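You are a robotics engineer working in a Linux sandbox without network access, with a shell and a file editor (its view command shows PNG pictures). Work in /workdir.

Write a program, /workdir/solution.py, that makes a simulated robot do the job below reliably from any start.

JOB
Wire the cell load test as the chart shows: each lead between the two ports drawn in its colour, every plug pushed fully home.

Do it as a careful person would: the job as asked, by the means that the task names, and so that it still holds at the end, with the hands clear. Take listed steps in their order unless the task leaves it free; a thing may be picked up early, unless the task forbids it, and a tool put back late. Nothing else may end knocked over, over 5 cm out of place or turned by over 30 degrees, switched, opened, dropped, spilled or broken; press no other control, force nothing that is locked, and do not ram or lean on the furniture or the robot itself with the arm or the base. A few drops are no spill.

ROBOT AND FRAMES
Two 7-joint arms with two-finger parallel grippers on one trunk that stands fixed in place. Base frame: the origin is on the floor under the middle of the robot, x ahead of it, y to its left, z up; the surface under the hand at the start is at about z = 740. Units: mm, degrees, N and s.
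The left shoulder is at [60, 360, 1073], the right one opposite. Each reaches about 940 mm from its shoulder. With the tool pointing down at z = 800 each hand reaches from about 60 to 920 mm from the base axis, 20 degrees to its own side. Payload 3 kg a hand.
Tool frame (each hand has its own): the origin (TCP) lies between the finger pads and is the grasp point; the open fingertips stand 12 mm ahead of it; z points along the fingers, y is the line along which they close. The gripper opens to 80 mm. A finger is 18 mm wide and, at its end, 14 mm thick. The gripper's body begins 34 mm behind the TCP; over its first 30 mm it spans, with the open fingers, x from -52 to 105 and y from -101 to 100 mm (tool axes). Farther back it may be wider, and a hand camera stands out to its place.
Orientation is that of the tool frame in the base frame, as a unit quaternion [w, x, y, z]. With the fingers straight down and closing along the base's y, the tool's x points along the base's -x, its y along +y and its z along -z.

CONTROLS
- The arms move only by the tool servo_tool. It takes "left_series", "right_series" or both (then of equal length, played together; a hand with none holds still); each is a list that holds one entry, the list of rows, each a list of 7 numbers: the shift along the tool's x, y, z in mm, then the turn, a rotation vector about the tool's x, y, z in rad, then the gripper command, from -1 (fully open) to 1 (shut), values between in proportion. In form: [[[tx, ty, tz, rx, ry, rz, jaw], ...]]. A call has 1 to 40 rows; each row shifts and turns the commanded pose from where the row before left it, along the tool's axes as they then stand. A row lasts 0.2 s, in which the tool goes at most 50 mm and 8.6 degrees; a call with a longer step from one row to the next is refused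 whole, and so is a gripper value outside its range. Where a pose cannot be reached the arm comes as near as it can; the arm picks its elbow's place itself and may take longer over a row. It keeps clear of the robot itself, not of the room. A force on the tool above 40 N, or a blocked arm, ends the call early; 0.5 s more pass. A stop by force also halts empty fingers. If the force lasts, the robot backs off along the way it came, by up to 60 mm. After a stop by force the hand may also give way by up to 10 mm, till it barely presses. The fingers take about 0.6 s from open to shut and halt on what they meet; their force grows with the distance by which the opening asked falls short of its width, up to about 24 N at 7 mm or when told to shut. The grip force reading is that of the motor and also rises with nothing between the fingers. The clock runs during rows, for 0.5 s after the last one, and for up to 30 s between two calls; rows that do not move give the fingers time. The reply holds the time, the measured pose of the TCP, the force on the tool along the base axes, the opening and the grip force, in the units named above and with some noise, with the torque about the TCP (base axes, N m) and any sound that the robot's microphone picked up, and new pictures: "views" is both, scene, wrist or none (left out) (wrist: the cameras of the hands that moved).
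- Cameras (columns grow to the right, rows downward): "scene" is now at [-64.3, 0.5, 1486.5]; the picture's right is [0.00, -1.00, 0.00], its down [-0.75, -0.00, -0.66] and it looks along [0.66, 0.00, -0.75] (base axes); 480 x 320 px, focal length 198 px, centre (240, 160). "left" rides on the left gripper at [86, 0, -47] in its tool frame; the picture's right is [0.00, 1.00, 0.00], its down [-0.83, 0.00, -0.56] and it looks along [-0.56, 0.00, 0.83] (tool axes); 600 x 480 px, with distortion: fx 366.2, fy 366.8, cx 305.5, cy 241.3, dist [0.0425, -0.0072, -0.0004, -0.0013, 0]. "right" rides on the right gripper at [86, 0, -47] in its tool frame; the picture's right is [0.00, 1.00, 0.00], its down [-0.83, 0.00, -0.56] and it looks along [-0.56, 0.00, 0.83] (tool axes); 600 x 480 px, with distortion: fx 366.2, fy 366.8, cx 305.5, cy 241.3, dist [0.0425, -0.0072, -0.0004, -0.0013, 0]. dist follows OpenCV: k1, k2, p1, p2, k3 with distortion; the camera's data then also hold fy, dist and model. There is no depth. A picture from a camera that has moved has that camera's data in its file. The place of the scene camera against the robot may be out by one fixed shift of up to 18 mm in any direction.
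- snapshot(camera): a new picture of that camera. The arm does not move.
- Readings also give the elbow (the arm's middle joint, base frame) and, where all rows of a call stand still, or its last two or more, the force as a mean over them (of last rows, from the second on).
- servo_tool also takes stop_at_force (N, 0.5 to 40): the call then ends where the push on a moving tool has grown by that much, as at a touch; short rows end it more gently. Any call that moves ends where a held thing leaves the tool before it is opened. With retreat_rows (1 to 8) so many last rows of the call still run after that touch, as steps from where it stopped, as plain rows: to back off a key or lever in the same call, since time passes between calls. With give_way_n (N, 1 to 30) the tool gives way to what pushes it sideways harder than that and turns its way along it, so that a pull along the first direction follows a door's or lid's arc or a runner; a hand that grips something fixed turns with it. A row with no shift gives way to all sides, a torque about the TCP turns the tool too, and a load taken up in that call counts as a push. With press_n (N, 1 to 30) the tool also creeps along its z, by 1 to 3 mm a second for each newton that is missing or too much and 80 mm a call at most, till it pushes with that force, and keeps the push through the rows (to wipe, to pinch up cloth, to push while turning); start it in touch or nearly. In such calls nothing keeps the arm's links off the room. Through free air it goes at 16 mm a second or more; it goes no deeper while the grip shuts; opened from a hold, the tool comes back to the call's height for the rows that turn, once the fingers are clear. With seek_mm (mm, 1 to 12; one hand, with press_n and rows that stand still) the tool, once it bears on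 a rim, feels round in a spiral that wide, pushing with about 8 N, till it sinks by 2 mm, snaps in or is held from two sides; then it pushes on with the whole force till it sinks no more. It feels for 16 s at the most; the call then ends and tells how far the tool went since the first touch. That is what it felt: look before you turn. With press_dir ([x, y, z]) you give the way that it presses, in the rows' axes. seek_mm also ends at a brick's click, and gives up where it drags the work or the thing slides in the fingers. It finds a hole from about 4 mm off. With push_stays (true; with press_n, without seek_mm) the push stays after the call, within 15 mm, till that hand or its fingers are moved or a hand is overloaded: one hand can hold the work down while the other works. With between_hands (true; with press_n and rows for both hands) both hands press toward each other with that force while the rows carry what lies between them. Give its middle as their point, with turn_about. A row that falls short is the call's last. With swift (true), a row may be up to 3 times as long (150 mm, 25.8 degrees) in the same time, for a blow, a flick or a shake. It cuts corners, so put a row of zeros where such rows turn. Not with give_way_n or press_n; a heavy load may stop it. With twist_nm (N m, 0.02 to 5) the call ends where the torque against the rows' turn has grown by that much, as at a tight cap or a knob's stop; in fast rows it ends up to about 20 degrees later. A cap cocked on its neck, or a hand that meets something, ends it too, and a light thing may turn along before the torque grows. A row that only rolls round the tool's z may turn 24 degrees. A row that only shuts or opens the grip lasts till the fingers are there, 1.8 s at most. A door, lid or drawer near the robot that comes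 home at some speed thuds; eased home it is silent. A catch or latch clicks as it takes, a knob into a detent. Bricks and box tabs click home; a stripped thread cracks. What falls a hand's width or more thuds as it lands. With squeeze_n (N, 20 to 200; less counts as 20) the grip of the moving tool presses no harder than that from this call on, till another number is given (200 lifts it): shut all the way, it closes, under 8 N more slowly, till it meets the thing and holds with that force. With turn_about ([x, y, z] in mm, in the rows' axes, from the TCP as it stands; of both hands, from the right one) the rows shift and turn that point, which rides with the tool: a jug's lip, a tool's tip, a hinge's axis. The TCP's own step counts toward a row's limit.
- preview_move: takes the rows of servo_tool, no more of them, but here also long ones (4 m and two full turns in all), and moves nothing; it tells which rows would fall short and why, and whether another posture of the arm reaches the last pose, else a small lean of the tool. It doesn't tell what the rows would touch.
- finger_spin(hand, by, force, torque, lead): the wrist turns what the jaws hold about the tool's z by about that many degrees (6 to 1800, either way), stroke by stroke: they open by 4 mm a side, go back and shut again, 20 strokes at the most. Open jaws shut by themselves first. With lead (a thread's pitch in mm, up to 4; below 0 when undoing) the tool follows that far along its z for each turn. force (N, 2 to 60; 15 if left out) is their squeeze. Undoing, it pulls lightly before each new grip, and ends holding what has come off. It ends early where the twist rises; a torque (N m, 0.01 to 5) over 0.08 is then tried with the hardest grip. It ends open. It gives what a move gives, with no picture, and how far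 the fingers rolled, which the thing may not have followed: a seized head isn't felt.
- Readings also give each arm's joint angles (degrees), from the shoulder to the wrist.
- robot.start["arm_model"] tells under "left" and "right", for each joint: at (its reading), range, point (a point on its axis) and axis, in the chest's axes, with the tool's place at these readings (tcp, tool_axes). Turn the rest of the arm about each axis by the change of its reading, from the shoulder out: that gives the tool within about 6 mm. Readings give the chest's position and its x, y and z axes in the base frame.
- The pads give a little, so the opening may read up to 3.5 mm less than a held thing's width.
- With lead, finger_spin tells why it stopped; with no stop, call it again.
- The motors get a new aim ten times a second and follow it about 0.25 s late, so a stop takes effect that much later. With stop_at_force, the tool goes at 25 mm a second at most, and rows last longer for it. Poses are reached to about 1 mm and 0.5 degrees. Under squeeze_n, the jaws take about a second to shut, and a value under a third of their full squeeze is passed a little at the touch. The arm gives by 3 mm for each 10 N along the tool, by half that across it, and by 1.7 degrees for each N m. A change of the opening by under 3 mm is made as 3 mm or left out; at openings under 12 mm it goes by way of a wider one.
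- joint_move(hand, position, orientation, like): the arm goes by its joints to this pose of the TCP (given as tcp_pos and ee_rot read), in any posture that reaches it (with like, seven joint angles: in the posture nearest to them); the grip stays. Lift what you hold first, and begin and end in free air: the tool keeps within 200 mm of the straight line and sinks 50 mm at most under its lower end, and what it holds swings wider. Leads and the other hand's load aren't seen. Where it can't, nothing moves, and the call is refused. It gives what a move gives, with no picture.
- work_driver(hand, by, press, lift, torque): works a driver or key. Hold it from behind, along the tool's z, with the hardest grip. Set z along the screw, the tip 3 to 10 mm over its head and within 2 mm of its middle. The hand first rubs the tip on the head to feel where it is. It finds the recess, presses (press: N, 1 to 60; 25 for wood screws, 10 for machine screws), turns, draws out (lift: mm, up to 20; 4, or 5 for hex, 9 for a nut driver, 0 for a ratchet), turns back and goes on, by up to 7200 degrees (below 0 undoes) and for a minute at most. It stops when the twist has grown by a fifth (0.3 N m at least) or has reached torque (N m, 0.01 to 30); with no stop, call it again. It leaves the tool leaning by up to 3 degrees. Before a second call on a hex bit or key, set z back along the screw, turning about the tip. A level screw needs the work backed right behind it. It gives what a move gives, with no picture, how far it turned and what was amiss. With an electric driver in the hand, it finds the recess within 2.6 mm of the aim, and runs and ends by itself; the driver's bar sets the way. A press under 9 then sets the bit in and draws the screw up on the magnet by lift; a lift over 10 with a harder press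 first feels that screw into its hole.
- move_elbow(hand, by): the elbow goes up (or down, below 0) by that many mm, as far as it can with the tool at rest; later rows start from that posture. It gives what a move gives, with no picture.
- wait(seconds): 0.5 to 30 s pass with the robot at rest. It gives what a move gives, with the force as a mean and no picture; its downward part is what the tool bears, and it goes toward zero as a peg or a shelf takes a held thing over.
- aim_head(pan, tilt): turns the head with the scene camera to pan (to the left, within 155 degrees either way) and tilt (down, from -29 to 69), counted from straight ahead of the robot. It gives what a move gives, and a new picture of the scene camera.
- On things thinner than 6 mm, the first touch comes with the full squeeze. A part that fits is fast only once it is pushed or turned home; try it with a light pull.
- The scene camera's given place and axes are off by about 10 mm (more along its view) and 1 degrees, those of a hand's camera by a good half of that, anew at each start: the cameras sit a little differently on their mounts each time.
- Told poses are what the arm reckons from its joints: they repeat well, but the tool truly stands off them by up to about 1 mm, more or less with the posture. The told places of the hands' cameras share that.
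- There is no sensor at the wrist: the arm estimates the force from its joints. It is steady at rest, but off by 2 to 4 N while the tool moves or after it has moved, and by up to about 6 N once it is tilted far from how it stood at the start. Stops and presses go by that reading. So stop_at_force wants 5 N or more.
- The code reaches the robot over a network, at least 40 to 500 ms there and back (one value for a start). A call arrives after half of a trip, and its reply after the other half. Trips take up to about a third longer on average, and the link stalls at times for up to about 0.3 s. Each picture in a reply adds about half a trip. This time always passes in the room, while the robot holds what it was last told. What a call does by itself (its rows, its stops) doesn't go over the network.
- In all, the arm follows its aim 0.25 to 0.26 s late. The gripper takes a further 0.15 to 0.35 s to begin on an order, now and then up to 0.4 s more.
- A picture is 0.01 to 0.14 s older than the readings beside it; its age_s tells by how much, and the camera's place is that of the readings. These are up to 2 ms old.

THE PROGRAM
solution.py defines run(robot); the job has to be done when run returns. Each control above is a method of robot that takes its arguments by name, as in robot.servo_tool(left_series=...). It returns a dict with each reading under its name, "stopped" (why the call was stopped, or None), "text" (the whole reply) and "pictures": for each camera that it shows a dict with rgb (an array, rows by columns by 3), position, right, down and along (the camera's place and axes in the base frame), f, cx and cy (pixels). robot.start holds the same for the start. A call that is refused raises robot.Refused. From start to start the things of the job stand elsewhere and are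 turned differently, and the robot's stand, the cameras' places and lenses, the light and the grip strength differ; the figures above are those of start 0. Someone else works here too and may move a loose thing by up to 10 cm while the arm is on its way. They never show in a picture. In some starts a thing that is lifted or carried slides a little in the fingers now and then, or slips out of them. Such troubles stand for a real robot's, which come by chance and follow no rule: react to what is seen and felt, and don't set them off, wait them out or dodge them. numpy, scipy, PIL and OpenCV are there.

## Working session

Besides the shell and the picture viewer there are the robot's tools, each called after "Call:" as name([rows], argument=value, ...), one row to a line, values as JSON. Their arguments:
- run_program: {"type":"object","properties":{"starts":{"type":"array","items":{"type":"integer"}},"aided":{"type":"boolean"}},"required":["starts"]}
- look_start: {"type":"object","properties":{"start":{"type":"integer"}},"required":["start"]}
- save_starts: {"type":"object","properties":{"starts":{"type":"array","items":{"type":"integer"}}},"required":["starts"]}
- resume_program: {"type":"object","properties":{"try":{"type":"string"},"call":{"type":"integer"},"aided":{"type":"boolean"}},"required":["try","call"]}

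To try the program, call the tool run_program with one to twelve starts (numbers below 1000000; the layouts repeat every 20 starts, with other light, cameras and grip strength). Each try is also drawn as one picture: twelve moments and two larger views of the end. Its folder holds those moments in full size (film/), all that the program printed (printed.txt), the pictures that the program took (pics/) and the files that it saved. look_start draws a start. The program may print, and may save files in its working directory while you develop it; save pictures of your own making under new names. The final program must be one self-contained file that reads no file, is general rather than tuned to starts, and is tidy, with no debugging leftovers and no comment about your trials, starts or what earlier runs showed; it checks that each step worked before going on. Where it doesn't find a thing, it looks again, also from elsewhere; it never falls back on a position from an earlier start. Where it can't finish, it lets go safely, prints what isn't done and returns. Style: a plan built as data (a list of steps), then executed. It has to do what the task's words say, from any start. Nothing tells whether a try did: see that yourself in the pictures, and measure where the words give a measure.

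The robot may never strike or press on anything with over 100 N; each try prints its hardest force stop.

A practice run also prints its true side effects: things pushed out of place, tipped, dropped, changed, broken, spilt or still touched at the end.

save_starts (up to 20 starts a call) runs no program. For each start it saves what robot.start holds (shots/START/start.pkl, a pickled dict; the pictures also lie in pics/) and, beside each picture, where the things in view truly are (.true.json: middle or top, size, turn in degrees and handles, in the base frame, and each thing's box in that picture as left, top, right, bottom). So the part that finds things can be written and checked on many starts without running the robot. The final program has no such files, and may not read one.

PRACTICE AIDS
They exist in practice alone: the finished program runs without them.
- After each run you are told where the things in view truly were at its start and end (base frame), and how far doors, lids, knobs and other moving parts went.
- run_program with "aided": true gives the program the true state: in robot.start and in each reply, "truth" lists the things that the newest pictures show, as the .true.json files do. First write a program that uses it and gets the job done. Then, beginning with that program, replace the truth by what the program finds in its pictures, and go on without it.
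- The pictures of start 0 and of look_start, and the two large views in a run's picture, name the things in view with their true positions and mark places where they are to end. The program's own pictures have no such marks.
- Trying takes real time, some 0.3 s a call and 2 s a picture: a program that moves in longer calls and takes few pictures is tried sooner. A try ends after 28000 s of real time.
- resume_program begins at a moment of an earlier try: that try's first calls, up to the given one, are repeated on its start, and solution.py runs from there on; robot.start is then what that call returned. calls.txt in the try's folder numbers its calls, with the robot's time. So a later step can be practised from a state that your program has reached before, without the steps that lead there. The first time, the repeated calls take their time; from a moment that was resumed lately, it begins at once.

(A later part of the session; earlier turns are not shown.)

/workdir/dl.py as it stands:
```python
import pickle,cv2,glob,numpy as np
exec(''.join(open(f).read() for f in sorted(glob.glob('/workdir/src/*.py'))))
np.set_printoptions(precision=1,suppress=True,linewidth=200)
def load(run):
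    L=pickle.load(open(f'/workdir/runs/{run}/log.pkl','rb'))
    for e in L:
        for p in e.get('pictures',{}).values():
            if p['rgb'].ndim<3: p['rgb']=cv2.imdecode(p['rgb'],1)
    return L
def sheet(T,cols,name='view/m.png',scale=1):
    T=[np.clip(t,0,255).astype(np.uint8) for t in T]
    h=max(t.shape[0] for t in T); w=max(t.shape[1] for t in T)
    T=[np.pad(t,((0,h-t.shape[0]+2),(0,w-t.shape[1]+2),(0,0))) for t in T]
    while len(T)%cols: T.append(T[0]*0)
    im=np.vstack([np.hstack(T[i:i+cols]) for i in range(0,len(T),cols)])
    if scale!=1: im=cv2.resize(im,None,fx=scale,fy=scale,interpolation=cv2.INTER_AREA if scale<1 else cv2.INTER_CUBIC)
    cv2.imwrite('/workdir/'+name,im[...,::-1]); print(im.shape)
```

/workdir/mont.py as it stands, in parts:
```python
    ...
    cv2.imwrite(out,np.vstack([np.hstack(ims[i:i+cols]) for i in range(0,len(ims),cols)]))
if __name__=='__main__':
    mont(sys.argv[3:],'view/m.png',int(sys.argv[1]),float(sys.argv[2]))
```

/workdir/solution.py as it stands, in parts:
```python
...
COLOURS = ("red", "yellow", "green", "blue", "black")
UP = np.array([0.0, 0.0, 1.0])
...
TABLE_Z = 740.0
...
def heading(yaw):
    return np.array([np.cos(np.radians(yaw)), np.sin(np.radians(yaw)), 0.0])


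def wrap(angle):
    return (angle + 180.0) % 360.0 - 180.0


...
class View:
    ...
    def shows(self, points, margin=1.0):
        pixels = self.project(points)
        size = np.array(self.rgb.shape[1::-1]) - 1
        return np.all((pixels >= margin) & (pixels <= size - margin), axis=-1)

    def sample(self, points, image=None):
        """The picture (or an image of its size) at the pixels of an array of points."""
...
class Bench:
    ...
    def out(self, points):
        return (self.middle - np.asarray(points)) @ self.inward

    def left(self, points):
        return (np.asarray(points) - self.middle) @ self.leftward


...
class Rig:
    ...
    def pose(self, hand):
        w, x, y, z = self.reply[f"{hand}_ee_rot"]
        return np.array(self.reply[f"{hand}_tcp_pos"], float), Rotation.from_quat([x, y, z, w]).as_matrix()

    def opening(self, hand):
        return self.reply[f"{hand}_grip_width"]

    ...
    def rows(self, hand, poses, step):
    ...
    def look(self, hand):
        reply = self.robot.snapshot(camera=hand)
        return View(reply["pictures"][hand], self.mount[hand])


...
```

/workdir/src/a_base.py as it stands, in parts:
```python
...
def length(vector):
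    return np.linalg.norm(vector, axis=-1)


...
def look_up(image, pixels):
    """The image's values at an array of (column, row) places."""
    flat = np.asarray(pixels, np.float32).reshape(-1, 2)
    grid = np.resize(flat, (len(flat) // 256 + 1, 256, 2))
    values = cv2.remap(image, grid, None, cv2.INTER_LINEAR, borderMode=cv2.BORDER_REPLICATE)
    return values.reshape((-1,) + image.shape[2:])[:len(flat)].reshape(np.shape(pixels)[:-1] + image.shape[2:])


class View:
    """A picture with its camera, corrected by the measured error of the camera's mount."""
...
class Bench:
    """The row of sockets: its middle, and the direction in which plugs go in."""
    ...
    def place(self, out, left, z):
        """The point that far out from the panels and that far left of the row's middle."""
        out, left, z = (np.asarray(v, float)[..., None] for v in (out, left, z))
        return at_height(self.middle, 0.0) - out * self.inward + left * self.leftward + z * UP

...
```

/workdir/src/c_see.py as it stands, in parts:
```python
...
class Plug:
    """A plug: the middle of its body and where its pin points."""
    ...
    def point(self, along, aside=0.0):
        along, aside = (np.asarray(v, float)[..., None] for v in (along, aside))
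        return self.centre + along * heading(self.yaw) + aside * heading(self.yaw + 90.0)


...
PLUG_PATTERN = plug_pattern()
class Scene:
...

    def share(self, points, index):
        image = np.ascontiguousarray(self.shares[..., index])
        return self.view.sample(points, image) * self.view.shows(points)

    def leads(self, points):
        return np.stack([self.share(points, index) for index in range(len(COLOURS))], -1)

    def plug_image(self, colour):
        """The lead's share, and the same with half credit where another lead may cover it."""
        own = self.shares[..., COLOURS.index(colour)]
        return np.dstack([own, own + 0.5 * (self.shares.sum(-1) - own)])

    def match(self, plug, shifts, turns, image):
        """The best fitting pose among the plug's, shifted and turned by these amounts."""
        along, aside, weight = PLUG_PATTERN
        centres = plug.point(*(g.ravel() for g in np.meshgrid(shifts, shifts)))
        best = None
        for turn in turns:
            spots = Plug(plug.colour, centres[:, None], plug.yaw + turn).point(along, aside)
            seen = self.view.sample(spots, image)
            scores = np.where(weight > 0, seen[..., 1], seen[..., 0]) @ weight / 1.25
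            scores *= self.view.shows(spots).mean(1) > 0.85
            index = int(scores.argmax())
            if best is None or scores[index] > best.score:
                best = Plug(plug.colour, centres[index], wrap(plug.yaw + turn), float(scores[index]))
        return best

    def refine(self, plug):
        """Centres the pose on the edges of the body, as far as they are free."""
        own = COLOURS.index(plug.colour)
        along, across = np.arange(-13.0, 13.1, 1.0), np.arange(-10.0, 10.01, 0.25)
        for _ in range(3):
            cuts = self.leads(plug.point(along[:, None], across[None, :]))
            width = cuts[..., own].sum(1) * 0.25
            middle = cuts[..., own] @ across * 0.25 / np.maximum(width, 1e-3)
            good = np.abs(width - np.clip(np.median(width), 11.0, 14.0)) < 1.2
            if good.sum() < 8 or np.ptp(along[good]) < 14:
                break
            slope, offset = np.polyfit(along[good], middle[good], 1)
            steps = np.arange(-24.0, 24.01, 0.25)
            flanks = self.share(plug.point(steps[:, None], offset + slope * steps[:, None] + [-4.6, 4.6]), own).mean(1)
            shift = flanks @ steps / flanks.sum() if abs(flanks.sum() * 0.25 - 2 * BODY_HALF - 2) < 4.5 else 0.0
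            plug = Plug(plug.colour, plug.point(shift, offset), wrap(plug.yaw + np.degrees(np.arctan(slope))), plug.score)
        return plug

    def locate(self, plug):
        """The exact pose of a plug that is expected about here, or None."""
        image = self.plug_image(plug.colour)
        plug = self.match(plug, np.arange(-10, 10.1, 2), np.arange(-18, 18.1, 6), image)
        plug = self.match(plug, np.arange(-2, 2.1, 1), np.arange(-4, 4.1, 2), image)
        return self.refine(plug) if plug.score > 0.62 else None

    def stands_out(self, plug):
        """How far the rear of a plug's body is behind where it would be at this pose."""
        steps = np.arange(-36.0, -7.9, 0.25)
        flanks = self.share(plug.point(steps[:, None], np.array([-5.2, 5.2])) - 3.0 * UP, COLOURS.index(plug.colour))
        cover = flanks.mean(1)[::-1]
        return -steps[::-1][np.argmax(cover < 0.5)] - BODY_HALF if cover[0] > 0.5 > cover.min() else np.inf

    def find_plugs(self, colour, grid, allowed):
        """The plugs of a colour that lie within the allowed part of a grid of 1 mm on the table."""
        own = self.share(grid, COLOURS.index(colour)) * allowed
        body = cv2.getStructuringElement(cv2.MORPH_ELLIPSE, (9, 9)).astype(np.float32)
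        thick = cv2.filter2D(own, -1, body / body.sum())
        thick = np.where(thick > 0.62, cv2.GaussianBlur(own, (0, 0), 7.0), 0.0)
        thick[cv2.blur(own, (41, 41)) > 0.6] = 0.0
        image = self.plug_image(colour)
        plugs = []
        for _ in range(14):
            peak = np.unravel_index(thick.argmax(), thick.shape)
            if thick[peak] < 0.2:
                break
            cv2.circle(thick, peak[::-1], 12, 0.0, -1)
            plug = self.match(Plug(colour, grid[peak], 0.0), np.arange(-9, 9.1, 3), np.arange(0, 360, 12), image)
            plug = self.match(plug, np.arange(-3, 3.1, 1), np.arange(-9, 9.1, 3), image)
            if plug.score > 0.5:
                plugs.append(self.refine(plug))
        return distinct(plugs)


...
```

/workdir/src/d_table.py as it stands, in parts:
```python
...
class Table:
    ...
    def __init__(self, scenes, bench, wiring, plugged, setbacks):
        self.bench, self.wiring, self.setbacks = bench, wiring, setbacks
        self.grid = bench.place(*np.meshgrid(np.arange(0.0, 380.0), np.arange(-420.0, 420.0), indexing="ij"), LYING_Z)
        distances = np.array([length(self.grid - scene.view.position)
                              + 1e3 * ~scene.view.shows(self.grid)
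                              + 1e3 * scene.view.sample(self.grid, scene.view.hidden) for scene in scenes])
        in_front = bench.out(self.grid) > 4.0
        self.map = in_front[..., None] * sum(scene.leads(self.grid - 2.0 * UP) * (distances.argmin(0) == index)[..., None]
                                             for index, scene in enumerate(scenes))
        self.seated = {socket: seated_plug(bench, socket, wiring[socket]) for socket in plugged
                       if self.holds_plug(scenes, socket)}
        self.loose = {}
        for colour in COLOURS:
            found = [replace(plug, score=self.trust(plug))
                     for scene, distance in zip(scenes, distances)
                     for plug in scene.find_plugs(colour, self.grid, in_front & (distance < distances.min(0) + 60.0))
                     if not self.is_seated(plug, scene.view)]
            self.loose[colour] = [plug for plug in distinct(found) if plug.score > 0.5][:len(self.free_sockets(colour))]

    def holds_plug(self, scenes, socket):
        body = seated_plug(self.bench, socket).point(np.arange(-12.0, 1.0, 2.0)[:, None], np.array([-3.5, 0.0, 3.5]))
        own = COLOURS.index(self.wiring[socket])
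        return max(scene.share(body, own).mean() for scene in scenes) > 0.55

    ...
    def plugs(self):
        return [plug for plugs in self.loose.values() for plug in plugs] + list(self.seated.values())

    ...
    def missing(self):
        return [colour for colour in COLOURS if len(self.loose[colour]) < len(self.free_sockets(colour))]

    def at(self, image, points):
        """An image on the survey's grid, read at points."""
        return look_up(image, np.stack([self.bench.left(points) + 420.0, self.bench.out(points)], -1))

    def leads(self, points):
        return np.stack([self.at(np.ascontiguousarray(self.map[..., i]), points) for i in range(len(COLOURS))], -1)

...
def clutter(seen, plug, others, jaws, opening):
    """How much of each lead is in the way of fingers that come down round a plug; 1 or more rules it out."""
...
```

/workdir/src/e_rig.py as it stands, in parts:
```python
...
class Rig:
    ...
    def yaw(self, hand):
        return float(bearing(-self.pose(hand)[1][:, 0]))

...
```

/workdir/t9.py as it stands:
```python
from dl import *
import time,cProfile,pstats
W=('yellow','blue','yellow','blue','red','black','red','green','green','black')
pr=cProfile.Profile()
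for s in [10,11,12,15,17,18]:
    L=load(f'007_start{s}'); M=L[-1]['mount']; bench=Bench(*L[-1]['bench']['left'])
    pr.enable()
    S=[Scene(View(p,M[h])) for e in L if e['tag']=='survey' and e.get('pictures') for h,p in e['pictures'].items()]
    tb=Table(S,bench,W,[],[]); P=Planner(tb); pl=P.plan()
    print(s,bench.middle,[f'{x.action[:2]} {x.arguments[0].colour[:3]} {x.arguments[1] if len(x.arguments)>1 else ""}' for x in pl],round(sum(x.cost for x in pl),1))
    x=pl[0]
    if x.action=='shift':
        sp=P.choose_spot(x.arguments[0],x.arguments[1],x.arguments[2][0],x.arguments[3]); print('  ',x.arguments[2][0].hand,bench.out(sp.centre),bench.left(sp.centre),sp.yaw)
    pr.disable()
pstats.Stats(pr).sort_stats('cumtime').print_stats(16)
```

```bash
cd /workdir && python3 - <<'E'
c=open('src/c_see.py').read()
i=c.index("    def share(self"); j=c.index("    def refine(")
c=c[:i]+'''    def leads(self, points):
        """For each of an array of points, how likely it shows each of the five leads."""
        return self.view.sample(points, self.shares) * self.view.shows(points)[..., None]

    def share(self, points, colour):
        return self.leads(points)[..., COLOURS.index(colour)]

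    def match(self, plug, shifts, turns):
        """The best fitting pose among the plug's, shifted and turned by these amounts."""
        half = 60.0
        patch = plug.point(*np.meshgrid(*[np.arange(-half, half + 0.1)] * 2))
        leads = self.leads(patch)
        own = leads[..., COLOURS.index(plug.colour)]
        covered = own + 0.5 * (leads.sum(-1) - own)
        along, aside, weight = PLUG_PATTERN
        offsets = np.stack(np.meshgrid(shifts, shifts), -1).reshape(-1, 1, 2) + half
        spots = Plug(plug.colour, np.zeros(3), turns[:, None, None]).point(along, aside)[..., :2] + offsets
        seen = look_up(np.dstack([own, covered, self.view.shows(patch).astype(np.float32)]), spots)
        scores = np.where(weight > 0, seen[..., 1], seen[..., 0]) @ weight / 1.25 * (seen[..., 2].mean(-1) > 0.85)
        turn, shift = np.unravel_index(scores.argmax(), scores.shape)
        return Plug(plug.colour, plug.point(*(offsets[shift, 0] - half)), wrap(plug.yaw + turns[turn]), float(scores.max()))

'''+c[j:]
c=c.replace('''        own = COLOURS.index(plug.colour)
        along, across''','''        along, across''')
c=c.replace('''            cuts = self.leads(plug.point(along[:, None], across[None, :]))
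            width = cuts[..., own].sum(1) * 0.25
            middle = cuts[..., own] @ across''','''            cuts = self.share(plug.point(along[:, None], across[None, :]), plug.colour)
            width = cuts.sum(1) * 0.25
            middle = cuts @ across''').replace("[-4.6, 4.6]), own)","[-4.6, 4.6]), plug.colour)")
c=c.replace("        image = self.plug_image(plug.colour)\n","").replace("        image = self.plug_image(colour)\n","").replace(", image)",")")
c=c.replace("- 3.0 * UP, COLOURS.index(plug.colour))","- 3.0 * UP, plug.colour)")
c=c.replace('''    def find_plugs(self, colour, grid, allowed):
        """The plugs of a colour that lie within the allowed part of a grid of 1 mm on the table."""
        own = self.share(grid, COLOURS.index(colour)) * allowed
''','''    def find_plugs(self, colour, grid, leads):
        """The plugs of a colour within a map of the leads, on a grid of 1 mm on the table."""
        own = np.ascontiguousarray(leads[..., COLOURS.index(colour)])
''')
open('src/c_see.py','w').write(c)
d=open('src/d_table.py').read()
d=d.replace('''        self.map = in_front[..., None] * sum(scene.leads(self.grid - 2.0 * UP) * (distances.argmin(0) == index)[..., None]
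                                             for index, scene in enumerate(scenes))
''','''        maps = [scene.leads(self.grid - UP) * in_front[..., None] for scene in scenes]
        self.map = np.choose(distances.argmin(0)[..., None], maps)
        maps = [leads * (distance < distances.min(0) + 60.0)[..., None] for leads, distance in zip(maps, distances)]
''').replace('''                     for scene, distance in zip(scenes, distances)
                     for plug in scene.find_plugs(colour, self.grid, in_front & (distance < distances.min(0) + 60.0))
''','''                     for scene, leads in zip(scenes, maps) for plug in scene.find_plugs(colour, self.grid, leads)
''').replace('''        own = COLOURS.index(self.wiring[socket])
        return max(scene.share(body, own)''','''        return max(scene.share(body, self.wiring[socket])''').replace('''        return np.stack([self.at(np.ascontiguousarray(self.map[..., i]), points) for i in range(len(COLOURS))], -1)''','''        return self.at(self.map, points)''')
open('src/d_table.py','w').write(d)
E
python3 t9.py | cut -c1-200 | head -30
cat > dev_tail.py <<'E'

# ======== development harness
import pickle, os, time, traceback, builtins
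np.set_printoptions(precision=1,suppress=True,linewidth=200)
TRACE=[]
def note(*a): TRACE.append(' '.join(str(x) for x in a))
class Spy:
    """records every reply"""
    def __init__(s,robot): s._r=robot; s.log=[]; s.start=robot.start; s.Refused=robot.Refused; s.tag=''; s.truth=robot.start.get('truth'); s.n=0
    def __getattr__(s,n):
        f=getattr(s._r,n)
        def g(**k):
            r=f(**k); s.n+=1; e={a:b for a,b in r.items() if a!='text'}; e['tag']=s.tag; e['ctl']=n; e['n']=s.n
            if 'pictures' in e: e['pictures']={h:{**p,'rgb':cv2.imencode('.png',p['rgb'])[1]} for h,p in e['pictures'].items()}
            s.log.append(e)
            if r.get('truth'): s.truth=r['truth']
            if r.get('stopped') or r.get('heard'): note('     #',s.n,s.tag,(r.get('stopped') or '')[:110],'|',r.get('heard'))
            return r
        return g
    def save(s):
        pickle.dump(s.log,open('log.pkl','wb')); open('trace.txt','w').write('\n'.join(TRACE)+'\n')
SPY=[None]
def true_plugs():
    return [(t['name'].split()[0],np.array(t['centre'])-8.5*heading(t['yaw']+90),wrap(t['yaw']+90),t.get('tilt')) for t in (SPY[0].truth or []) if 'test plug' in t['name']]
def P(job,p): return f'{p.colour}({job.bench.out(p.centre):.0f},{job.bench.left(p.centre):.0f},{p.yaw:.0f})'
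def wrapm(cls,name,before=None,after=None):
    f=getattr(cls,name)
    def g(self,*a,**k):
        old=SPY[0].tag; SPY[0].tag=name
        if before: before(self,*a,**k)
        try: r=f(self,*a,**k)
        except Trouble as t:
            if name=='do': note('   TROUBLE',t)
            raise
        finally: SPY[0].tag=old
        if after: after(self,r,*a,**k)
        return r
    setattr(cls,name,g)
def b_do(job,step):
    note(f'[{SPY[0].n} t={job.rig.reply["time_s"]:.0f}]',step.action,*[P(job,a) if isinstance(a,Plug) else a for a in step.arguments[:2]])
def a_survey(job,tb):
    px=lambda p:(float(job.bench.left(p)),float(job.bench.out(p)))
    SPY[0].log.append(dict(tag='table',n=SPY[0].n,mount=dict(job.rig.mount),bench=(job.bench.middle,job.bench.yaw),rows={h:(b.middle,b.yaw) for h,b in job.rows.items()},plugged=set(job.plugged),plugs=[(p.colour,p.centre,p.yaw,p.score) for p in tb.plugs()],setbacks=[(p.colour,p.centre,p.yaw) for p in job.setbacks]))
    if tb.missing(): note('   MISSING',tb.missing())
def a_next(job,steps): note('   plan',' '.join(f'{x.action[:2]}-{x.arguments[0].colour[:3] if isinstance(x.arguments[0],Plug) else x.arguments[0]}{x.arguments[1] if len(x.arguments)>1 else ""}' for x in steps))
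def inhand(job,hand,colour,label):
    if not SPY[0].start.get('truth'): return
    old=SPY[0].tag; SPY[0].tag='inhand'; job.rig.look(hand); SPY[0].tag=old
    pos,ax=job.rig.pose(hand); T=[t for t in true_plugs() if t[0]==colour]
    if T:
        t=min(T,key=lambda t:length(t[1]-pos)); y=job.rig.yaw(hand); d=t[1]-pos
        note('   ',label,'a,s,z',np.array([d@heading(y),d@heading(y+90),d[2]]),'yaw',round(wrap(t[2]-y),1),'tilt',t[3],'w',job.rig.opening(hand))
def a_pick(job,r,plug,grasps):
    g=r[0]; note('    grasp',g.hand,'along',g.along,'tilt',g.tilt,'open',g.opening,'clutter',round(float(g.clutter.sum()),2),'moved',round(float(length(r[1].centre-plug.centre)),1),'w',job.rig.opening(g.hand))
def a_carry(job,r,grasp,start,goal):
    note('    carried',P(job,goal),r); inhand(job,grasp.hand,start.colour,'held')
def a_press(job,r,hand,force,**k): note('    press',force,r,'out',round(float(job.rows[hand].out(job.rig.pose(hand)[0])),1))
def a_stands(sc,r,plug): note('    stands_out',plug.colour,round(float(r),1),[round(float((plug.centre-t[1])@heading(plug.yaw)),1) for t in true_plugs() if length(t[1]-plug.centre)<15])
def a_cal(job,r,hand): note('    mount',job.rig.mount[hand],job.rows[hand])
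wrapm(Job,'do',b_do); wrapm(Job,'survey',None,a_survey); wrapm(Job,'next_steps',None,a_next); wrapm(Job,'pick_up',None,a_pick); wrapm(Job,'carry',None,a_carry)
wrapm(Job,'press',None,a_press); wrapm(Scene,'stands_out',None,a_stands); wrapm(Job,'calibrate',None,a_cal)
for n_ in ('inspect','reach_down','let_go','lay_down','draw_out','plug_in'): wrapm(Job,n_)
real_run=run
def run(robot):
    SPY[0]=Spy(robot); t0=time.time()
    try: real_run(SPY[0])
    except Exception: note(traceback.format_exc()); print('CRASH',traceback.format_exc()[-300:])
    note('real',round(time.time()-t0)); SPY[0].save()
E
cat > mk.sh <<'E'
cd /workdir; cat src/*.py > final.py; cat final.py dev_tail.py "$@" > solution.py; python3 -c "import solution" && rm -rf __pycache__
E
sh mk.sh; ls src
```

```text
10 [675.3 -38.1 763.9] ['sh red 4', 'sh gre 8', 'sh gre 7', 'pl yel 0', 'pl yel 2', 'pl red 6', 'pl red 4', 'pl blu 3', 'pl blu 1', 'pl bla 9', 'pl bla 5', 'pl gre 8', 'pl gre 7'] 5.4
   left 230.99999999999994 132.0 89.9913738033426
11 [ 775.  -138.1  765.1] ['sh yel 2', 'pl bla 5', 'pl bla 9', 'pl gre 8', 'pl gre 7', 'sh yel 0', 'pl red 6', 'pl red 4', 'pl yel 0', 'pl yel 2', 'pl blu 3', 'pl blu 1'] 5.0
   right 219.0 -72.00000000000004 -44.89959037120591
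12 [ 726.4 -136.6  765.6] ['sh yel 2', 'sh blu 3', 'pl bla 9', 'pl bla 5', 'sh yel 0', 'pl red 6', 'pl red 4', 'pl gre 8', 'pl gre 7', 'pl yel 0', 'pl yel 2', 'pl blu 3', 'pl blu 1'] 5.5
   right 231.0 11.999999999999972 -89.83048960278356
15 [724.9  10.8 765. ] ['pl blu 3', 'sh blu 1', 'pl blu 1', 'sh gre 8', 'pl yel 0', 'pl yel 2', 'pl red 6', 'pl red 4', 'pl bla 9', 'pl bla 5', 'pl gre 8', 'pl gre 7'] 3.5
17 [775.2 -87.3 765. ] ['sh red 4', 'sh gre 7', 'pl yel 0', 'pl yel 2', 'pl red 6', 'pl red 4', 'sh gre 8', 'pl blu 3', 'sh blu 1', 'pl blu 1', 'pl bla 5', 'pl bla 9', 'pl gre 8', 'pl gre 7'] 5.3
   left 243.00000000000003 179.99999999999997 90.03699864907587
18 [676.1 -87.6 764.5] ['sh red 4', 'sh gre 8', 'sh gre 7', 'pl yel 0', 'pl yel 2', 'sh blu 3', 'pl bla 9', 'pl bla 5', 'pl red 6', 'pl red 4', 'pl gre 8', 'pl gre 7', 'pl blu 3', 'pl blu 1'] 5.8
   left 182.99999999999997 95.99999999999999 0.16340714046206056
         5106582 function calls (5106556 primitive calls) in 11.517 seconds

   Ordered by: cumulative time
   List reduced from 345 to 16 due to restriction <16>

   ncalls  tottime  percall  cumtime  percall filename:lineno(function)
        6    0.077    0.013    6.868    1.145 <string>:495(__init__)
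       60    0.025    0.000    5.997    0.100 <string>:424(find_plugs)
     1048    1.791    0.002    5.122    0.005 <string>:379(match)
        6    0.005    0.001    1.898    0.316 <string>:673(__init__)
     2580    0.094    0.000    1.848    0.001 <string>:372(leads)
    66797    1.650    0.000    1.650    0.000 {method 'reduce' of 'numpy.ufunc' objects}
     3640    0.193    0.000    1.617    0.000 <string>:135(shows)
     6232    1.306    0.000    1.549    0.000 <string>:118(project)
     5545    0.027    0.000    1.125    0.000 <string>:90(look_up)
      211    0.002    0.000    1.088    0.005 {built-in method builtins.min}
        6    0.000    0.000    1.088    0.181 <string>:731(plan)
      726    0.000    0.000    1.084    0.001 <string>:733(<genexpr>)
      720    0.013    0.000    1.083    0.002 <string>:706(steps_for)
a_base.py
b_bench.py
c_see.py
d_table.py
d_z_plan.py
e_rig.py
f_job.py
```

Call:
run_program(starts=[10,12], aided=true)

```text
start 10: the program ran to its end; ended at 1189 s after 606 calls; force stops 0; side effects: none; picture: runs/009_start10/film.png
truly, at the start (base frame, mm): yellow test lead middle [468.0, -61.0, 743.0]; yellow test plug middle [588.0, -36.0, 746.0], turned -91.0 degrees; yellow test plug middle [588.0, -88.0, 746.0], turned -91.0 degrees; blue test lead middle [497.0, -232.0, 743.0]; blue test plug middle [618.0, -255.0, 746.0], turned -114.0 degrees; blue test plug middle [597.0, -303.0, 746.0], turned -110.0 degrees; red test lead middle [448.0, 96.0, 743.0]; red test plug middle [569.0, 70.0, 746.0], turned -114.0 degrees; green test lead middle [444.0, 253.0, 743.0]; green test plug middle [562.0, 216.0, 746.0], turned -120.0 degrees; black test lead middle [454.0, -208.0, 744.0]; black test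 plug middle [556.0, -139.0, 746.0], turned -69.0 degrees; black test plug middle [576.0, -187.0, 746.0], turned -67.0 degrees; dipole lid middle [592.0, -405.0, 746.0], turned -82.0 degrees; orange director element middle [487.0, -406.0, 753.0], turned -87.0 degrees; green director element middle [487.0, -467.0, 753.0], turned -94.0 degrees
truly, at the end (base frame, mm): yellow test lead middle [567.0, 150.0, 756.0]; yellow test plug middle [668.0, 196.0, 766.0], turned -90.0 degrees; yellow test plug middle [668.0, 80.0, 766.0], turned -90.0 degrees; blue test lead middle [562.0, 99.0, 756.0]; blue test plug middle [668.0, 40.0, 766.0], turned -90.0 degrees; blue test plug middle [668.0, 156.0, 766.0], turned -90.0 degrees; red test lead middle [551.0, -59.0, 752.0]; red test plug middle [668.0, 0.0, 766.0], turned -90.0 degrees; red test plug middle [668.0, -116.0, 766.0], turned -90.0 degrees; green test lead middle [432.0, 103.0, 743.0]; green test plug middle [561.0, 217.0, 746.0], turned -50.0 degrees; green test plug middle [433.0, -70.0, 746.0], turned -179.0 degrees; black test lead middle [445.0, -159.0, 745.0]; black test plug middle [550.0, -121.0, 746.0], turned 116.0 degrees; black test plug middle [569.0, -159.0, 746.0], turned 86.0 degrees; orange director element middle [487.0, -406.0, 753.0], turned -87.0 degrees
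Trying again: the yellow plug is not where it was seen.
Trying again: the yellow plug is not where it was seen.
Trying again: the yellow plug is not where it was seen.
Trying again: the yellow plug is not where it was seen.
Trying again: no hold on the yellow cord.
Trying again: no hold on the yellow cord.
Trying again: no room for the fingers at the yellow plug.
Trying again: the yellow plug is not where it was seen.
Trying again: no hold on the yellow cord.
Trying again: no hold on the yellow cord.
Trying again: the yellow plug is not where it was seen.
Trying again: no hold on the yellow cord.
Trying again: no hold on the yellow cord.
Trying again: the yellow plug is not where it was seen.
Trying again: no hold on the yellow cord.
Trying again: the yellow plug is not where it was seen.
Trying again: the yellow plug is not where it was seen.
Trying again: the yellow plug is not where it was seen.
Trying again: no hold on the yellow cord.
Trying again: no hold on the yellow cord.
Trying again: no hold on the yellow cord.
Trying again: the yellow plug is not where it was seen.
Trying again: no hold on the yellow cord.
Trying again: the fingers did not close on the yellow cord alone.
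Trying again: the yellow plug is not where it was seen.
Trying again: the yellow plug is not where it was seen.
Trying again: the yellow plug is not where it was seen.
Trying again: the fingers did not close on the yellow plug alone.
Trying again: no hold on the yellow cord.
Trying again: no hold on the yellow cord.
Trying again: no room for the fingers at the yellow plug.
Trying again: no room for the fingers at the yellow plug.
Trying again: the fingers did not close on the yellow plug alone.
Trying again: the yellow plug is not where it was seen.
Trying again: the yellow plug is not where it was seen.
Trying again: no room for the fingers at the yellow plug.
Trying again: no room for the fingers at the yellow plug.
Trying again: something is in the way of the fingers.
Trying again: something is in the way of the fingers.
Trying again: the blue plug is not where it was seen.
Trying again: the blue plug is not where it was seen.
Trying again: the blue plug is not where it was seen.
Stopped: too many moves were needed.
Not done: VOLTS +, VOLTS -, CELL OUT-, AMPS -, LOAD +, LOAD -.

start 12: the program ran to its end; ended at 1971 s after 965 calls; force stops 3, the hardest at 40 N; side effects: none; picture: runs/009_start12/film.png
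truly, at the start (base frame, mm): yellow test lead middle [482.0, -126.0, 743.0]; yellow test plug middle [605.0, -112.0, 746.0], turned -96.0 degrees; yellow test plug middle [600.0, -164.0, 746.0], turned -96.0 degrees; blue test lead middle [469.0, -304.0, 743.0]; blue test plug middle [586.0, -341.0, 746.0], turned -120.0 degrees; blue test plug middle [560.0, -386.0, 746.0], turned -120.0 degrees; red test lead middle [547.0, -45.0, 743.0]; red test plug middle [669.0, -28.0, 746.0], turned -94.0 degrees; red test plug middle [665.0, -80.0, 746.0], turned -94.0 degrees; green test lead middle [444.0, -4.0, 743.0]; green test plug middle [567.0, 8.0, 746.0], turned -97.0 degrees; green test plug middle [561.0, -44.0, 746.0], turned -97.0 degrees; black test lead middle [495.0, -221.0, 743.0]; black test plug middle [618.0, -213.0, 746.0], turned -99.0 degrees; black test plug middle [611.0, -265.0, 746.0], turned -99.0 degrees; orange director element middle [537.0, -506.0, 753.0], turned -87.0 degrees
truly, at the end (base frame, mm): yellow test lead middle [560.0, 23.0, 753.0]; yellow test plug middle [718.0, 96.0, 766.0], turned -90.0 degrees; yellow test plug middle [552.0, -147.0, 746.0], turned -166.0 degrees; blue test lead middle [555.0, 20.0, 754.0]; blue test plug middle [535.0, -136.0, 746.0], turned 30.0 degrees; blue test plug middle [718.0, 56.0, 766.0], turned -90.0 degrees; red test lead middle [512.0, 87.0, 743.0]; red test plug middle [657.0, 138.0, 746.0], turned -86.0 degrees; red test plug middle [544.0, -65.0, 746.0], turned -156.0 degrees; green test lead middle [600.0, -292.0, 752.0]; green test plug middle [719.0, -256.0, 766.0], turned -90.0 degrees; green test plug middle [719.0, -332.0, 766.0], turned -90.0 degrees; black test lead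 middle [615.0, -253.0, 752.0]; black test plug middle [719.0, -140.0, 766.0], turned -90.0 degrees; black test plug middle [718.0, -372.0, 766.0], turned -91.0 degrees; orange director element middle [537.0, -506.0, 753.0], turned -87.0 degrees
ying again: no hold on the black cord.
Trying again: the black plug is not where it was seen.
Trying again: no hold on the black cord.
Trying again: no hold on the black cord.
Trying again: no hold on the black cord.
Trying again: the black plug is not where it was seen.
Trying again: the fingers did not close on the black cord alone.
Trying again: no hold on the black cord.
Trying again: no hold on the black cord.
Trying again: no hold on the black cord.
Trying again: no hold on the black cord.
Trying again: the hand does not get there.
Trying again: the hand does not get there.
Trying again: something is in the way of the fingers.
Trying again: the fingers did not close on the blue cord alone.
Trying again: something is in the way of the fingers.
Trying again: something is in the way of the fingers.
Trying again: the fingers did not close on the blue cord alone.
Trying again: something is in the way of the fingers.
Trying again: something is in the way of the fingers.
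Trying again: something is in the way of the fingers.
Trying again: something is in the way of the fingers.
Trying again: something is in the way of the fingers.
Trying again: the fingers did not close on the blue plug alone.
Trying again: something is in the way of the fingers.
Trying again: the blue plug is not where it was seen.
Trying again: the blue plug is not where it was seen.
Trying again: the blue plug is not where it was seen.
Trying again: something is in the way of the fingers.
Trying again: the fingers did not close on the blue cord alone.
Trying again: something is in the way of the fingers.
Trying again: the blue plug is not where it was seen.
Trying again: the fingers did not close on the blue cord alone.
Trying again: no hold on the blue cord.
Trying again: no hold on the blue cord.
Trying again: the fingers did not close on the blue cord alone.
Trying again: the blue plug is not where it was seen.
Trying again: something is in the way of the fingers.
Trying again: the blue plug is not where it was seen.
Trying again: something is in the way of the fingers.
Trying again: something is in the way of the fingers.
Trying again: the blue plug is not where it was seen.
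Trying again: something is in the way of the fingers.
Trying again: no hold on the blue cord.
Trying again: the hand does not get there.
Trying again: the hand does not get there.
Trying again: the hand does not get there.
Stopped: too many moves were needed.
Not done: CELL S+, CELL S-, CELL OUT+, AMPS +, LOAD -.
```

```bash
cd /workdir && sed -i 's/^real_run=run/def print(*a):\n    if not str(a[0]).startswith("Trying"): builtins.print(*a)\nreal_run=run/' dev_tail.py && head -90 runs/009_start10/trace.txt | cut -c1-170; tail -1 runs/009_start1*/trace.txt
cat > vt.py <<'E'
import sys
from dl import *
def tables(run):
    L=load(run); last=[]; out=[]
    for e in L:
        if e['tag']=='survey' and e.get('pictures'): last.append(e)
        if e['tag']=='table': out.append((e,last)); last=[]
    return out
def top(e,pics,draw=True):
    bench=Bench(*e['bench'])
    O,A=np.meshgrid(np.arange(-25,350.),np.arange(350,-370,-1.),indexing='ij'); grid=bench.place(O,A,TABLE_Z+4)
    im=np.zeros(grid.shape,np.uint8)
    for q in pics[:2]:
        h=list(q['pictures'])[0]; v=View(q['pictures'][h],e['mount'][h])
        m=v.shows(grid)&((A>0) if h=='left' else (A<=0)); im[m]=v.sample(grid)[m]
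    px=lambda p:(int(round(350-bench.left(p))),int(round(bench.out(p)+25)))
    if draw:
        for c,ce,y,s in e['plugs']:
            if ce[2]<760: p=Plug(c,ce,y); cv2.line(im,px(p.point(0)),px(p.point(36)),(255,0,255),1); cv2.putText(im,f'{s:.2f}'[1:],px(p.point(0,-12)),0,.5,(255,255,255),1)
    cv2.putText(im,str(e['n']),(5,360),0,1,(255,255,255),2)
    return im
if __name__=='__main__':
    T=tables(sys.argv[1]); a,b=int(sys.argv[2]),int(sys.argv[3]); st=int(sys.argv[4]) if len(sys.argv)>4 else 1
    sel=T[a:b:st]; print(len(T)); sheet([top(*t) for t in sel],3 if len(sel)>4 else 2,scale=.7 if len(sel)>4 else 1)
E
python3 vt.py 009_start10 0 12
```

```text
[0 t=0] locate_bench
[3 t=2] calibrate right
    mount [-0.2  2.1 -2.2  0.   0.   0. ] Bench(middle=array([674.8, -38.6, 765.3]), yaw=-0.08128684719838668)
[21 t=24] calibrate left
    mount [ 2.6  1.5 -1.  -0.4  0.1 -0.4] Bench(middle=array([675.3, -37.8, 764.2]), yaw=-0.01729613269516093)
[39 t=46] study_chart
[46 t=56] wire
   plan sh-red4 sh-gre8 sh-gre7 pl-yel0 pl-yel2 pl-red6 pl-red4 pl-blu3 pl-blu1 pl-bla5 pl-bla9 pl-gre8 pl-gre7
[50 t=60] shift red(113,111,-24) 4
    grasp left along -2.0 tilt 0.0 open 20.0 clutter 0.12 moved 2.1 w 10.7
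    carried red(231,168,-68) True
    held a,s,z [ 1.8  0.2 -9.3] yaw 0.3 tilt 91 w 10.7
     # 59 lay_down stopped in row 4 (left hand): the force on the tool changed by as much as was asked; the commanded pose now li | None
   plan sh-red4 sh-gre8 sh-gre7 pl-yel0 pl-yel2 pl-red6 pl-red4 pl-blu3 pl-blu1 pl-bla5 pl-bla9 pl-gre8 pl-gre7
[65 t=93] shift red(200,175,-10) 4
    grasp left along -2.0 tilt 0.0 open 20.0 clutter 0.11 moved 1.5 w 10.7
    carried red(231,144,-45) True
    held a,s,z [ 2.1 -0.4 -8.9] yaw 0.3 tilt 90 w 10.7
   plan sh-red4 sh-gre8 sh-gre7 pl-yel0 pl-yel2 pl-red6 pl-red4 pl-blu3 pl-blu1 pl-bla5 pl-bla9 pl-gre8 pl-gre7
[80 t=120] shift red(204,152,-17) 4
    grasp left along -2.0 tilt 0.0 open 20.0 clutter 0.11 moved 1.8 w 10.7
    carried red(231,144,-45) True
    held a,s,z [ 2.  -0.7 -9.2] yaw -0.4 tilt 90 w 10.7
   plan sh-red4 sh-gre8 sh-gre7 pl-yel0 pl-yel2 pl-red6 pl-red4 pl-blu3 pl-blu1 pl-bla5 pl-bla9 pl-gre8 pl-gre7
[95 t=148] shift red(208,151,-16) 4
    grasp left along -2.0 tilt 0.0 open 20.0 clutter 0.12 moved 0.8 w 10.7
    carried red(207,120,-45) True
    held a,s,z [ 1.2  0.5 -9.3] yaw -0.1 tilt 90 w 10.7
   plan sh-gre8 sh-gre7 pl-yel0 pl-yel2 pl-red6 pl-red4 pl-blu3 pl-blu1 pl-bla5 pl-bla9 pl-gre8 pl-gre7
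[110 t=175] shift green(147,213,-30) 8
    grasp left along -2.0 tilt 0.0 open 20.0 clutter 0.0 moved 0.4 w 10.7
    carried green(207,48,-0) True
    held a,s,z [ 2.2 -0.1 -9.5] yaw 0.2 tilt 90 w 10.7
   plan pl-yel0 pl-yel2 pl-red6 pl-red4 pl-blu3 pl-blu1 pl-bla5 pl-bla9 pl-gre7 pl-gre8
[125 t=209] plug_in yellow(97,0,-0) 0
    grasp left along -2.0 tilt 0.0 open 20.0 clutter 0.0 moved 2.3 w 10.7
    carried (42,234,-0) True
    held a,s,z [  2.1  -0.6 -10.1] yaw -0.0 tilt 90 w 10.7
     # 135 plug_in stopped in row 5 (left hand): the force on the tool changed by as much as was asked; the commanded pose now li | None
     # 136 press stopped in row 4 (left hand): it sank and bears again, or is held from two sides; the commanded pose is now th | snap
    press 24.0 True out 17.0
   plan pl-yel2 sh-yel0 pl-yel0 pl-red6 pl-red4 pl-blu3 pl-blu1 pl-bla5 pl-bla9 pl-gre8 pl-gre7
[142 t=249] plug_in yellow(89,-46,-60) 2
    grasp right along -6.0 tilt 12.0 open 24.8 clutter 0.0 moved 2.3 w 10.9
    carried (43,117,-0) True
    held a,s,z [ 6.1  0.5 -9.6] yaw -0.7 tilt 89 w 10.9
     # 152 plug_in stopped in row 5 (right hand): the force on the tool changed by as much as was asked; the commanded pose now l | None
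     # 153 press stopped in row 4 (right hand): it sank and bears again, or is held from two sides; the commanded pose is now t | snap
    press 24.0 True out 21.4
   plan sh-yel0 pl-yel0 pl-red6 pl-red4 pl-blu3 pl-blu1 pl-bla5 pl-bla9 pl-gre8 pl-gre7
[159 t=287] shift yellow(183,152,156) 0
   TROUBLE the yellow plug is not where it was seen
   plan pl-yel0 pl-red6 pl-red4 pl-blu3 pl-blu1 pl-bla5 pl-bla9 pl-gre8 pl-gre7
[168 t=307] plug_in yellow(187,198,-150) 0
   TROUBLE the yellow plug is not where it was seen
   plan sh-yel0 pl-yel0 pl-red6 pl-red4 pl-blu3 pl-blu1 pl-bla5 pl-bla9 pl-gre8 pl-gre7
[175 t=324] shift yellow(183,152,156) 0
   TROUBLE the yellow plug is not where it was seen
   plan pl-yel0 pl-red6 pl-red4 pl-blu3 pl-blu1 pl-bla5 pl-bla9 pl-gre8 pl-gre7
[184 t=343] plug_in yellow(188,197,-150) 0
   TROUBLE the yellow plug is not where it was seen
   plan dr-yel sh-yel0 pl-yel0 pl-red6 pl-red4 pl-blu3 pl-blu1 pl-bla5 pl-bla9 pl-gre8 pl-gre7
[191 t=358] draw_out yellow(54,118,174)
   TROUBLE no hold on the yellow cord
   plan dr-yel sh-yel0 pl-yel0 pl-red6 pl-red4 pl-blu3 pl-blu1 pl-bla5 pl-bla9 pl-gre8 pl-gre7
[195 t=362] draw_out yellow(183,152,156)
   plan dr-yel sh-yel0 pl-yel0 pl-red6 pl-red4 pl-blu3 pl-blu1 pl-bla5 pl-bla9 pl-gre8 pl-gre7
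[207 t=384] draw_out yellow(75,106,-165)
   TROUBLE no hold on the yellow cord
   plan pl-yel0 pl-red6 pl-red4 pl-blu3 pl-blu1 pl-bla5 pl-bla9 pl-gre8 pl-gre7
[211 t=388] plug_in yellow(169,142,168) 0
   TROUBLE no room for the fingers at the yellow plug
   plan pl-yel0 pl-red6 pl-red4 pl-blu3 pl-blu1 pl-bla9 pl-bla5 pl-gre8 pl-gre7
[220 t=407] plug_in yellow(182,188,-144) 0
   TROUBLE the yellow plug is not where it was seen
   plan dr-yel sh-yel0 pl-yel0 pl-red6 pl-red4 pl-blu3 pl-blu1 pl-bla5 pl-bla9 pl-gre8 pl-gre7
[227 t=424] draw_out yellow(74,106,-165)
   TROUBLE no hold on the yellow cord
   plan dr-yel sh-yel0 pl-yel0 pl-red6 pl-red4 pl-blu3 pl-blu1 pl-bla5 pl-bla9 pl-gre8 pl-gre7
[231 t=428] draw_out yellow(112,128,132)
   TROUBLE no hold on the yellow cord
   plan sh-yel0 pl-yel0 pl-red6 pl-red4 pl-blu3 pl-blu1 pl-bla5 pl-bla9 pl-gre8 pl-gre7
[235 t=433] shift yellow(174,145,162) 0
   TROUBLE the yellow plug is not where it was seen
   plan dr-yel sh-yel0 pl-yel0 pl-red6 pl-red4 pl-blu3 pl-blu1 pl-bla9 pl-bla5 pl-gre8 pl-gre7
[244 t=452] draw_out yellow(75,106,-165)
   TROUBLE no hold on the yellow cord
   plan dr-yel sh-yel0 pl-yel0 pl-red6 pl-red4 pl-blu3 pl-blu1 pl-bla5 pl-bla9 pl-gre8 pl-gre7
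[248 t=456] draw_out yellow(174,145,162)
   plan dr-yel sh-yel0 pl-yel0 pl-red6 pl-red4 pl-blu3 pl-blu1 pl-bla5 pl-bla9 pl-gre8 pl-gre7
60
(1056, 1516, 3)tail: option used in invalid context -- 1
```

View /workdir/view/m.png

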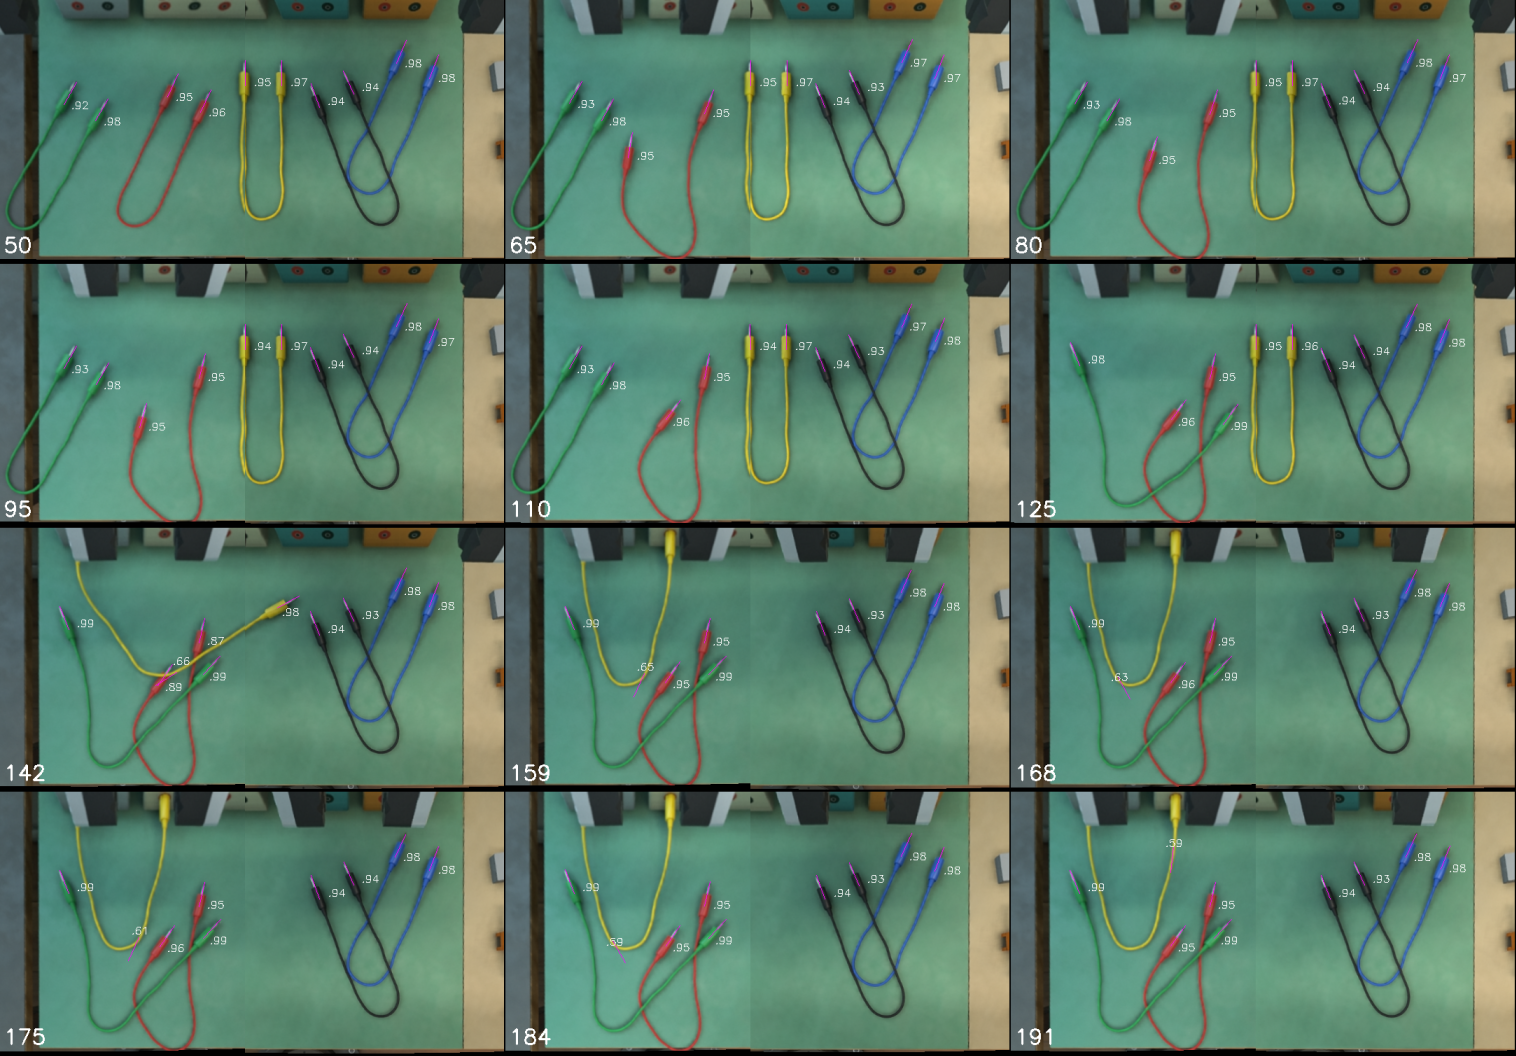

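```bash
cd /workdir && grep -v "plan\|held\|# \|mount" runs/009_start12/trace.txt | head -62 | cut -c1-120; tail -n1 runs/009_start12/trace.txt; python3 vt.py 009_start12 0 12
```

```text
[0 t=0] locate_bench
[3 t=1] calibrate right
[21 t=29] calibrate left
[39 t=56] study_chart
[46 t=68] wire
[50 t=74] shift yellow(135,-26,-5) 2
    grasp right along -2.0 tilt 0.0 open 20.0 clutter 0.0 moved 2.1 w 10.8
    carried yellow(231,12,-90) True
[65 t=111] shift blue(147,-198,-30) 3
    grasp right along -2.0 tilt 0.0 open 20.0 clutter 0.02 moved 1.7 w 10.8
    carried blue(255,12,-45) True
[80 t=153] plug_in black(121,-127,-8) 9
    grasp right along -2.0 tilt 0.0 open 20.0 clutter 0.0 moved 1.5 w 10.8
    carried (42,-234,0) True
    press 24.0 True out 15.6
[101 t=207] plug_in black(107,-73,42) 5
    grasp right along -2.0 tilt 0.0 open 20.0 clutter 0.0 moved 1.1 w 10.9
    carried (43,-2,0) True
    press 24.0 False out 19.7
    press 30.0 True out 14.7
[123 t=260] shift black(12,302,-0) 9
   TROUBLE the black plug is not where it was seen
[130 t=274] draw_out black(32,300,-180)
   TROUBLE no hold on the black cord
[134 t=279] shift black(0,300,0) 9
   TROUBLE the black plug is not where it was seen
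[141 t=292] draw_out black(30,301,177)
   TROUBLE no hold on the black cord
[145 t=297] draw_out black(33,300,-180)
   TROUBLE no hold on the black cord
[149 t=303] draw_out black(30,300,-180)
   TROUBLE no hold on the black cord
[153 t=308] shift black(-2,300,0) 9
   TROUBLE the black plug is not where it was seen
[160 t=321] draw_out black(9,300,0)
   TROUBLE the fingers did not close on the black cord alone
[171 t=344] draw_out black(31,300,-180)
   TROUBLE no hold on the black cord
[175 t=349] draw_out black(29,300,-180)
   TROUBLE no hold on the black cord
[179 t=354] draw_out black(35,300,-180)
   TROUBLE no hold on the black cord
[183 t=359] draw_out black(29,300,-177)
   TROUBLE no hold on the black cord
[191 t=370] plug_in green(173,95,-7) 8
    grasp right along -2.0 tilt 0.0 open 20.0 clutter 0.07 moved 1.0 w 10.8
    carried (42,-194,0) True
    press 24.0 False out 19.4
    press 30.0 True out 14.7
[213 t=434] plug_in green(162,132,80) 7
    grasp right along -2.0 tilt 0.0 open 20.0 clutter 0.0 moved 2.1 w 10.8
    carried (42,-118,0) True
    press 24.0 False out 17.9
    press 30.0 True out 12.8
[239 t=506] plug_in black(8,-242,-4) 9
   TROUBLE the hand does not get there
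[253 t=532] shift red(68,59,-4) 6
    grasp right along -2.0 tilt 0.0 open 20.0 clutter 0.09 moved 0.2 w 10.9
    carried red(207,72,-22) True
[272 t=577] plug_in black(11,-235,-9) 9
   TROUBLE the hand does not get there
[290 t=611] draw_out black(8,-242,-6)
real 1161
60
(1056, 1516, 3)
```

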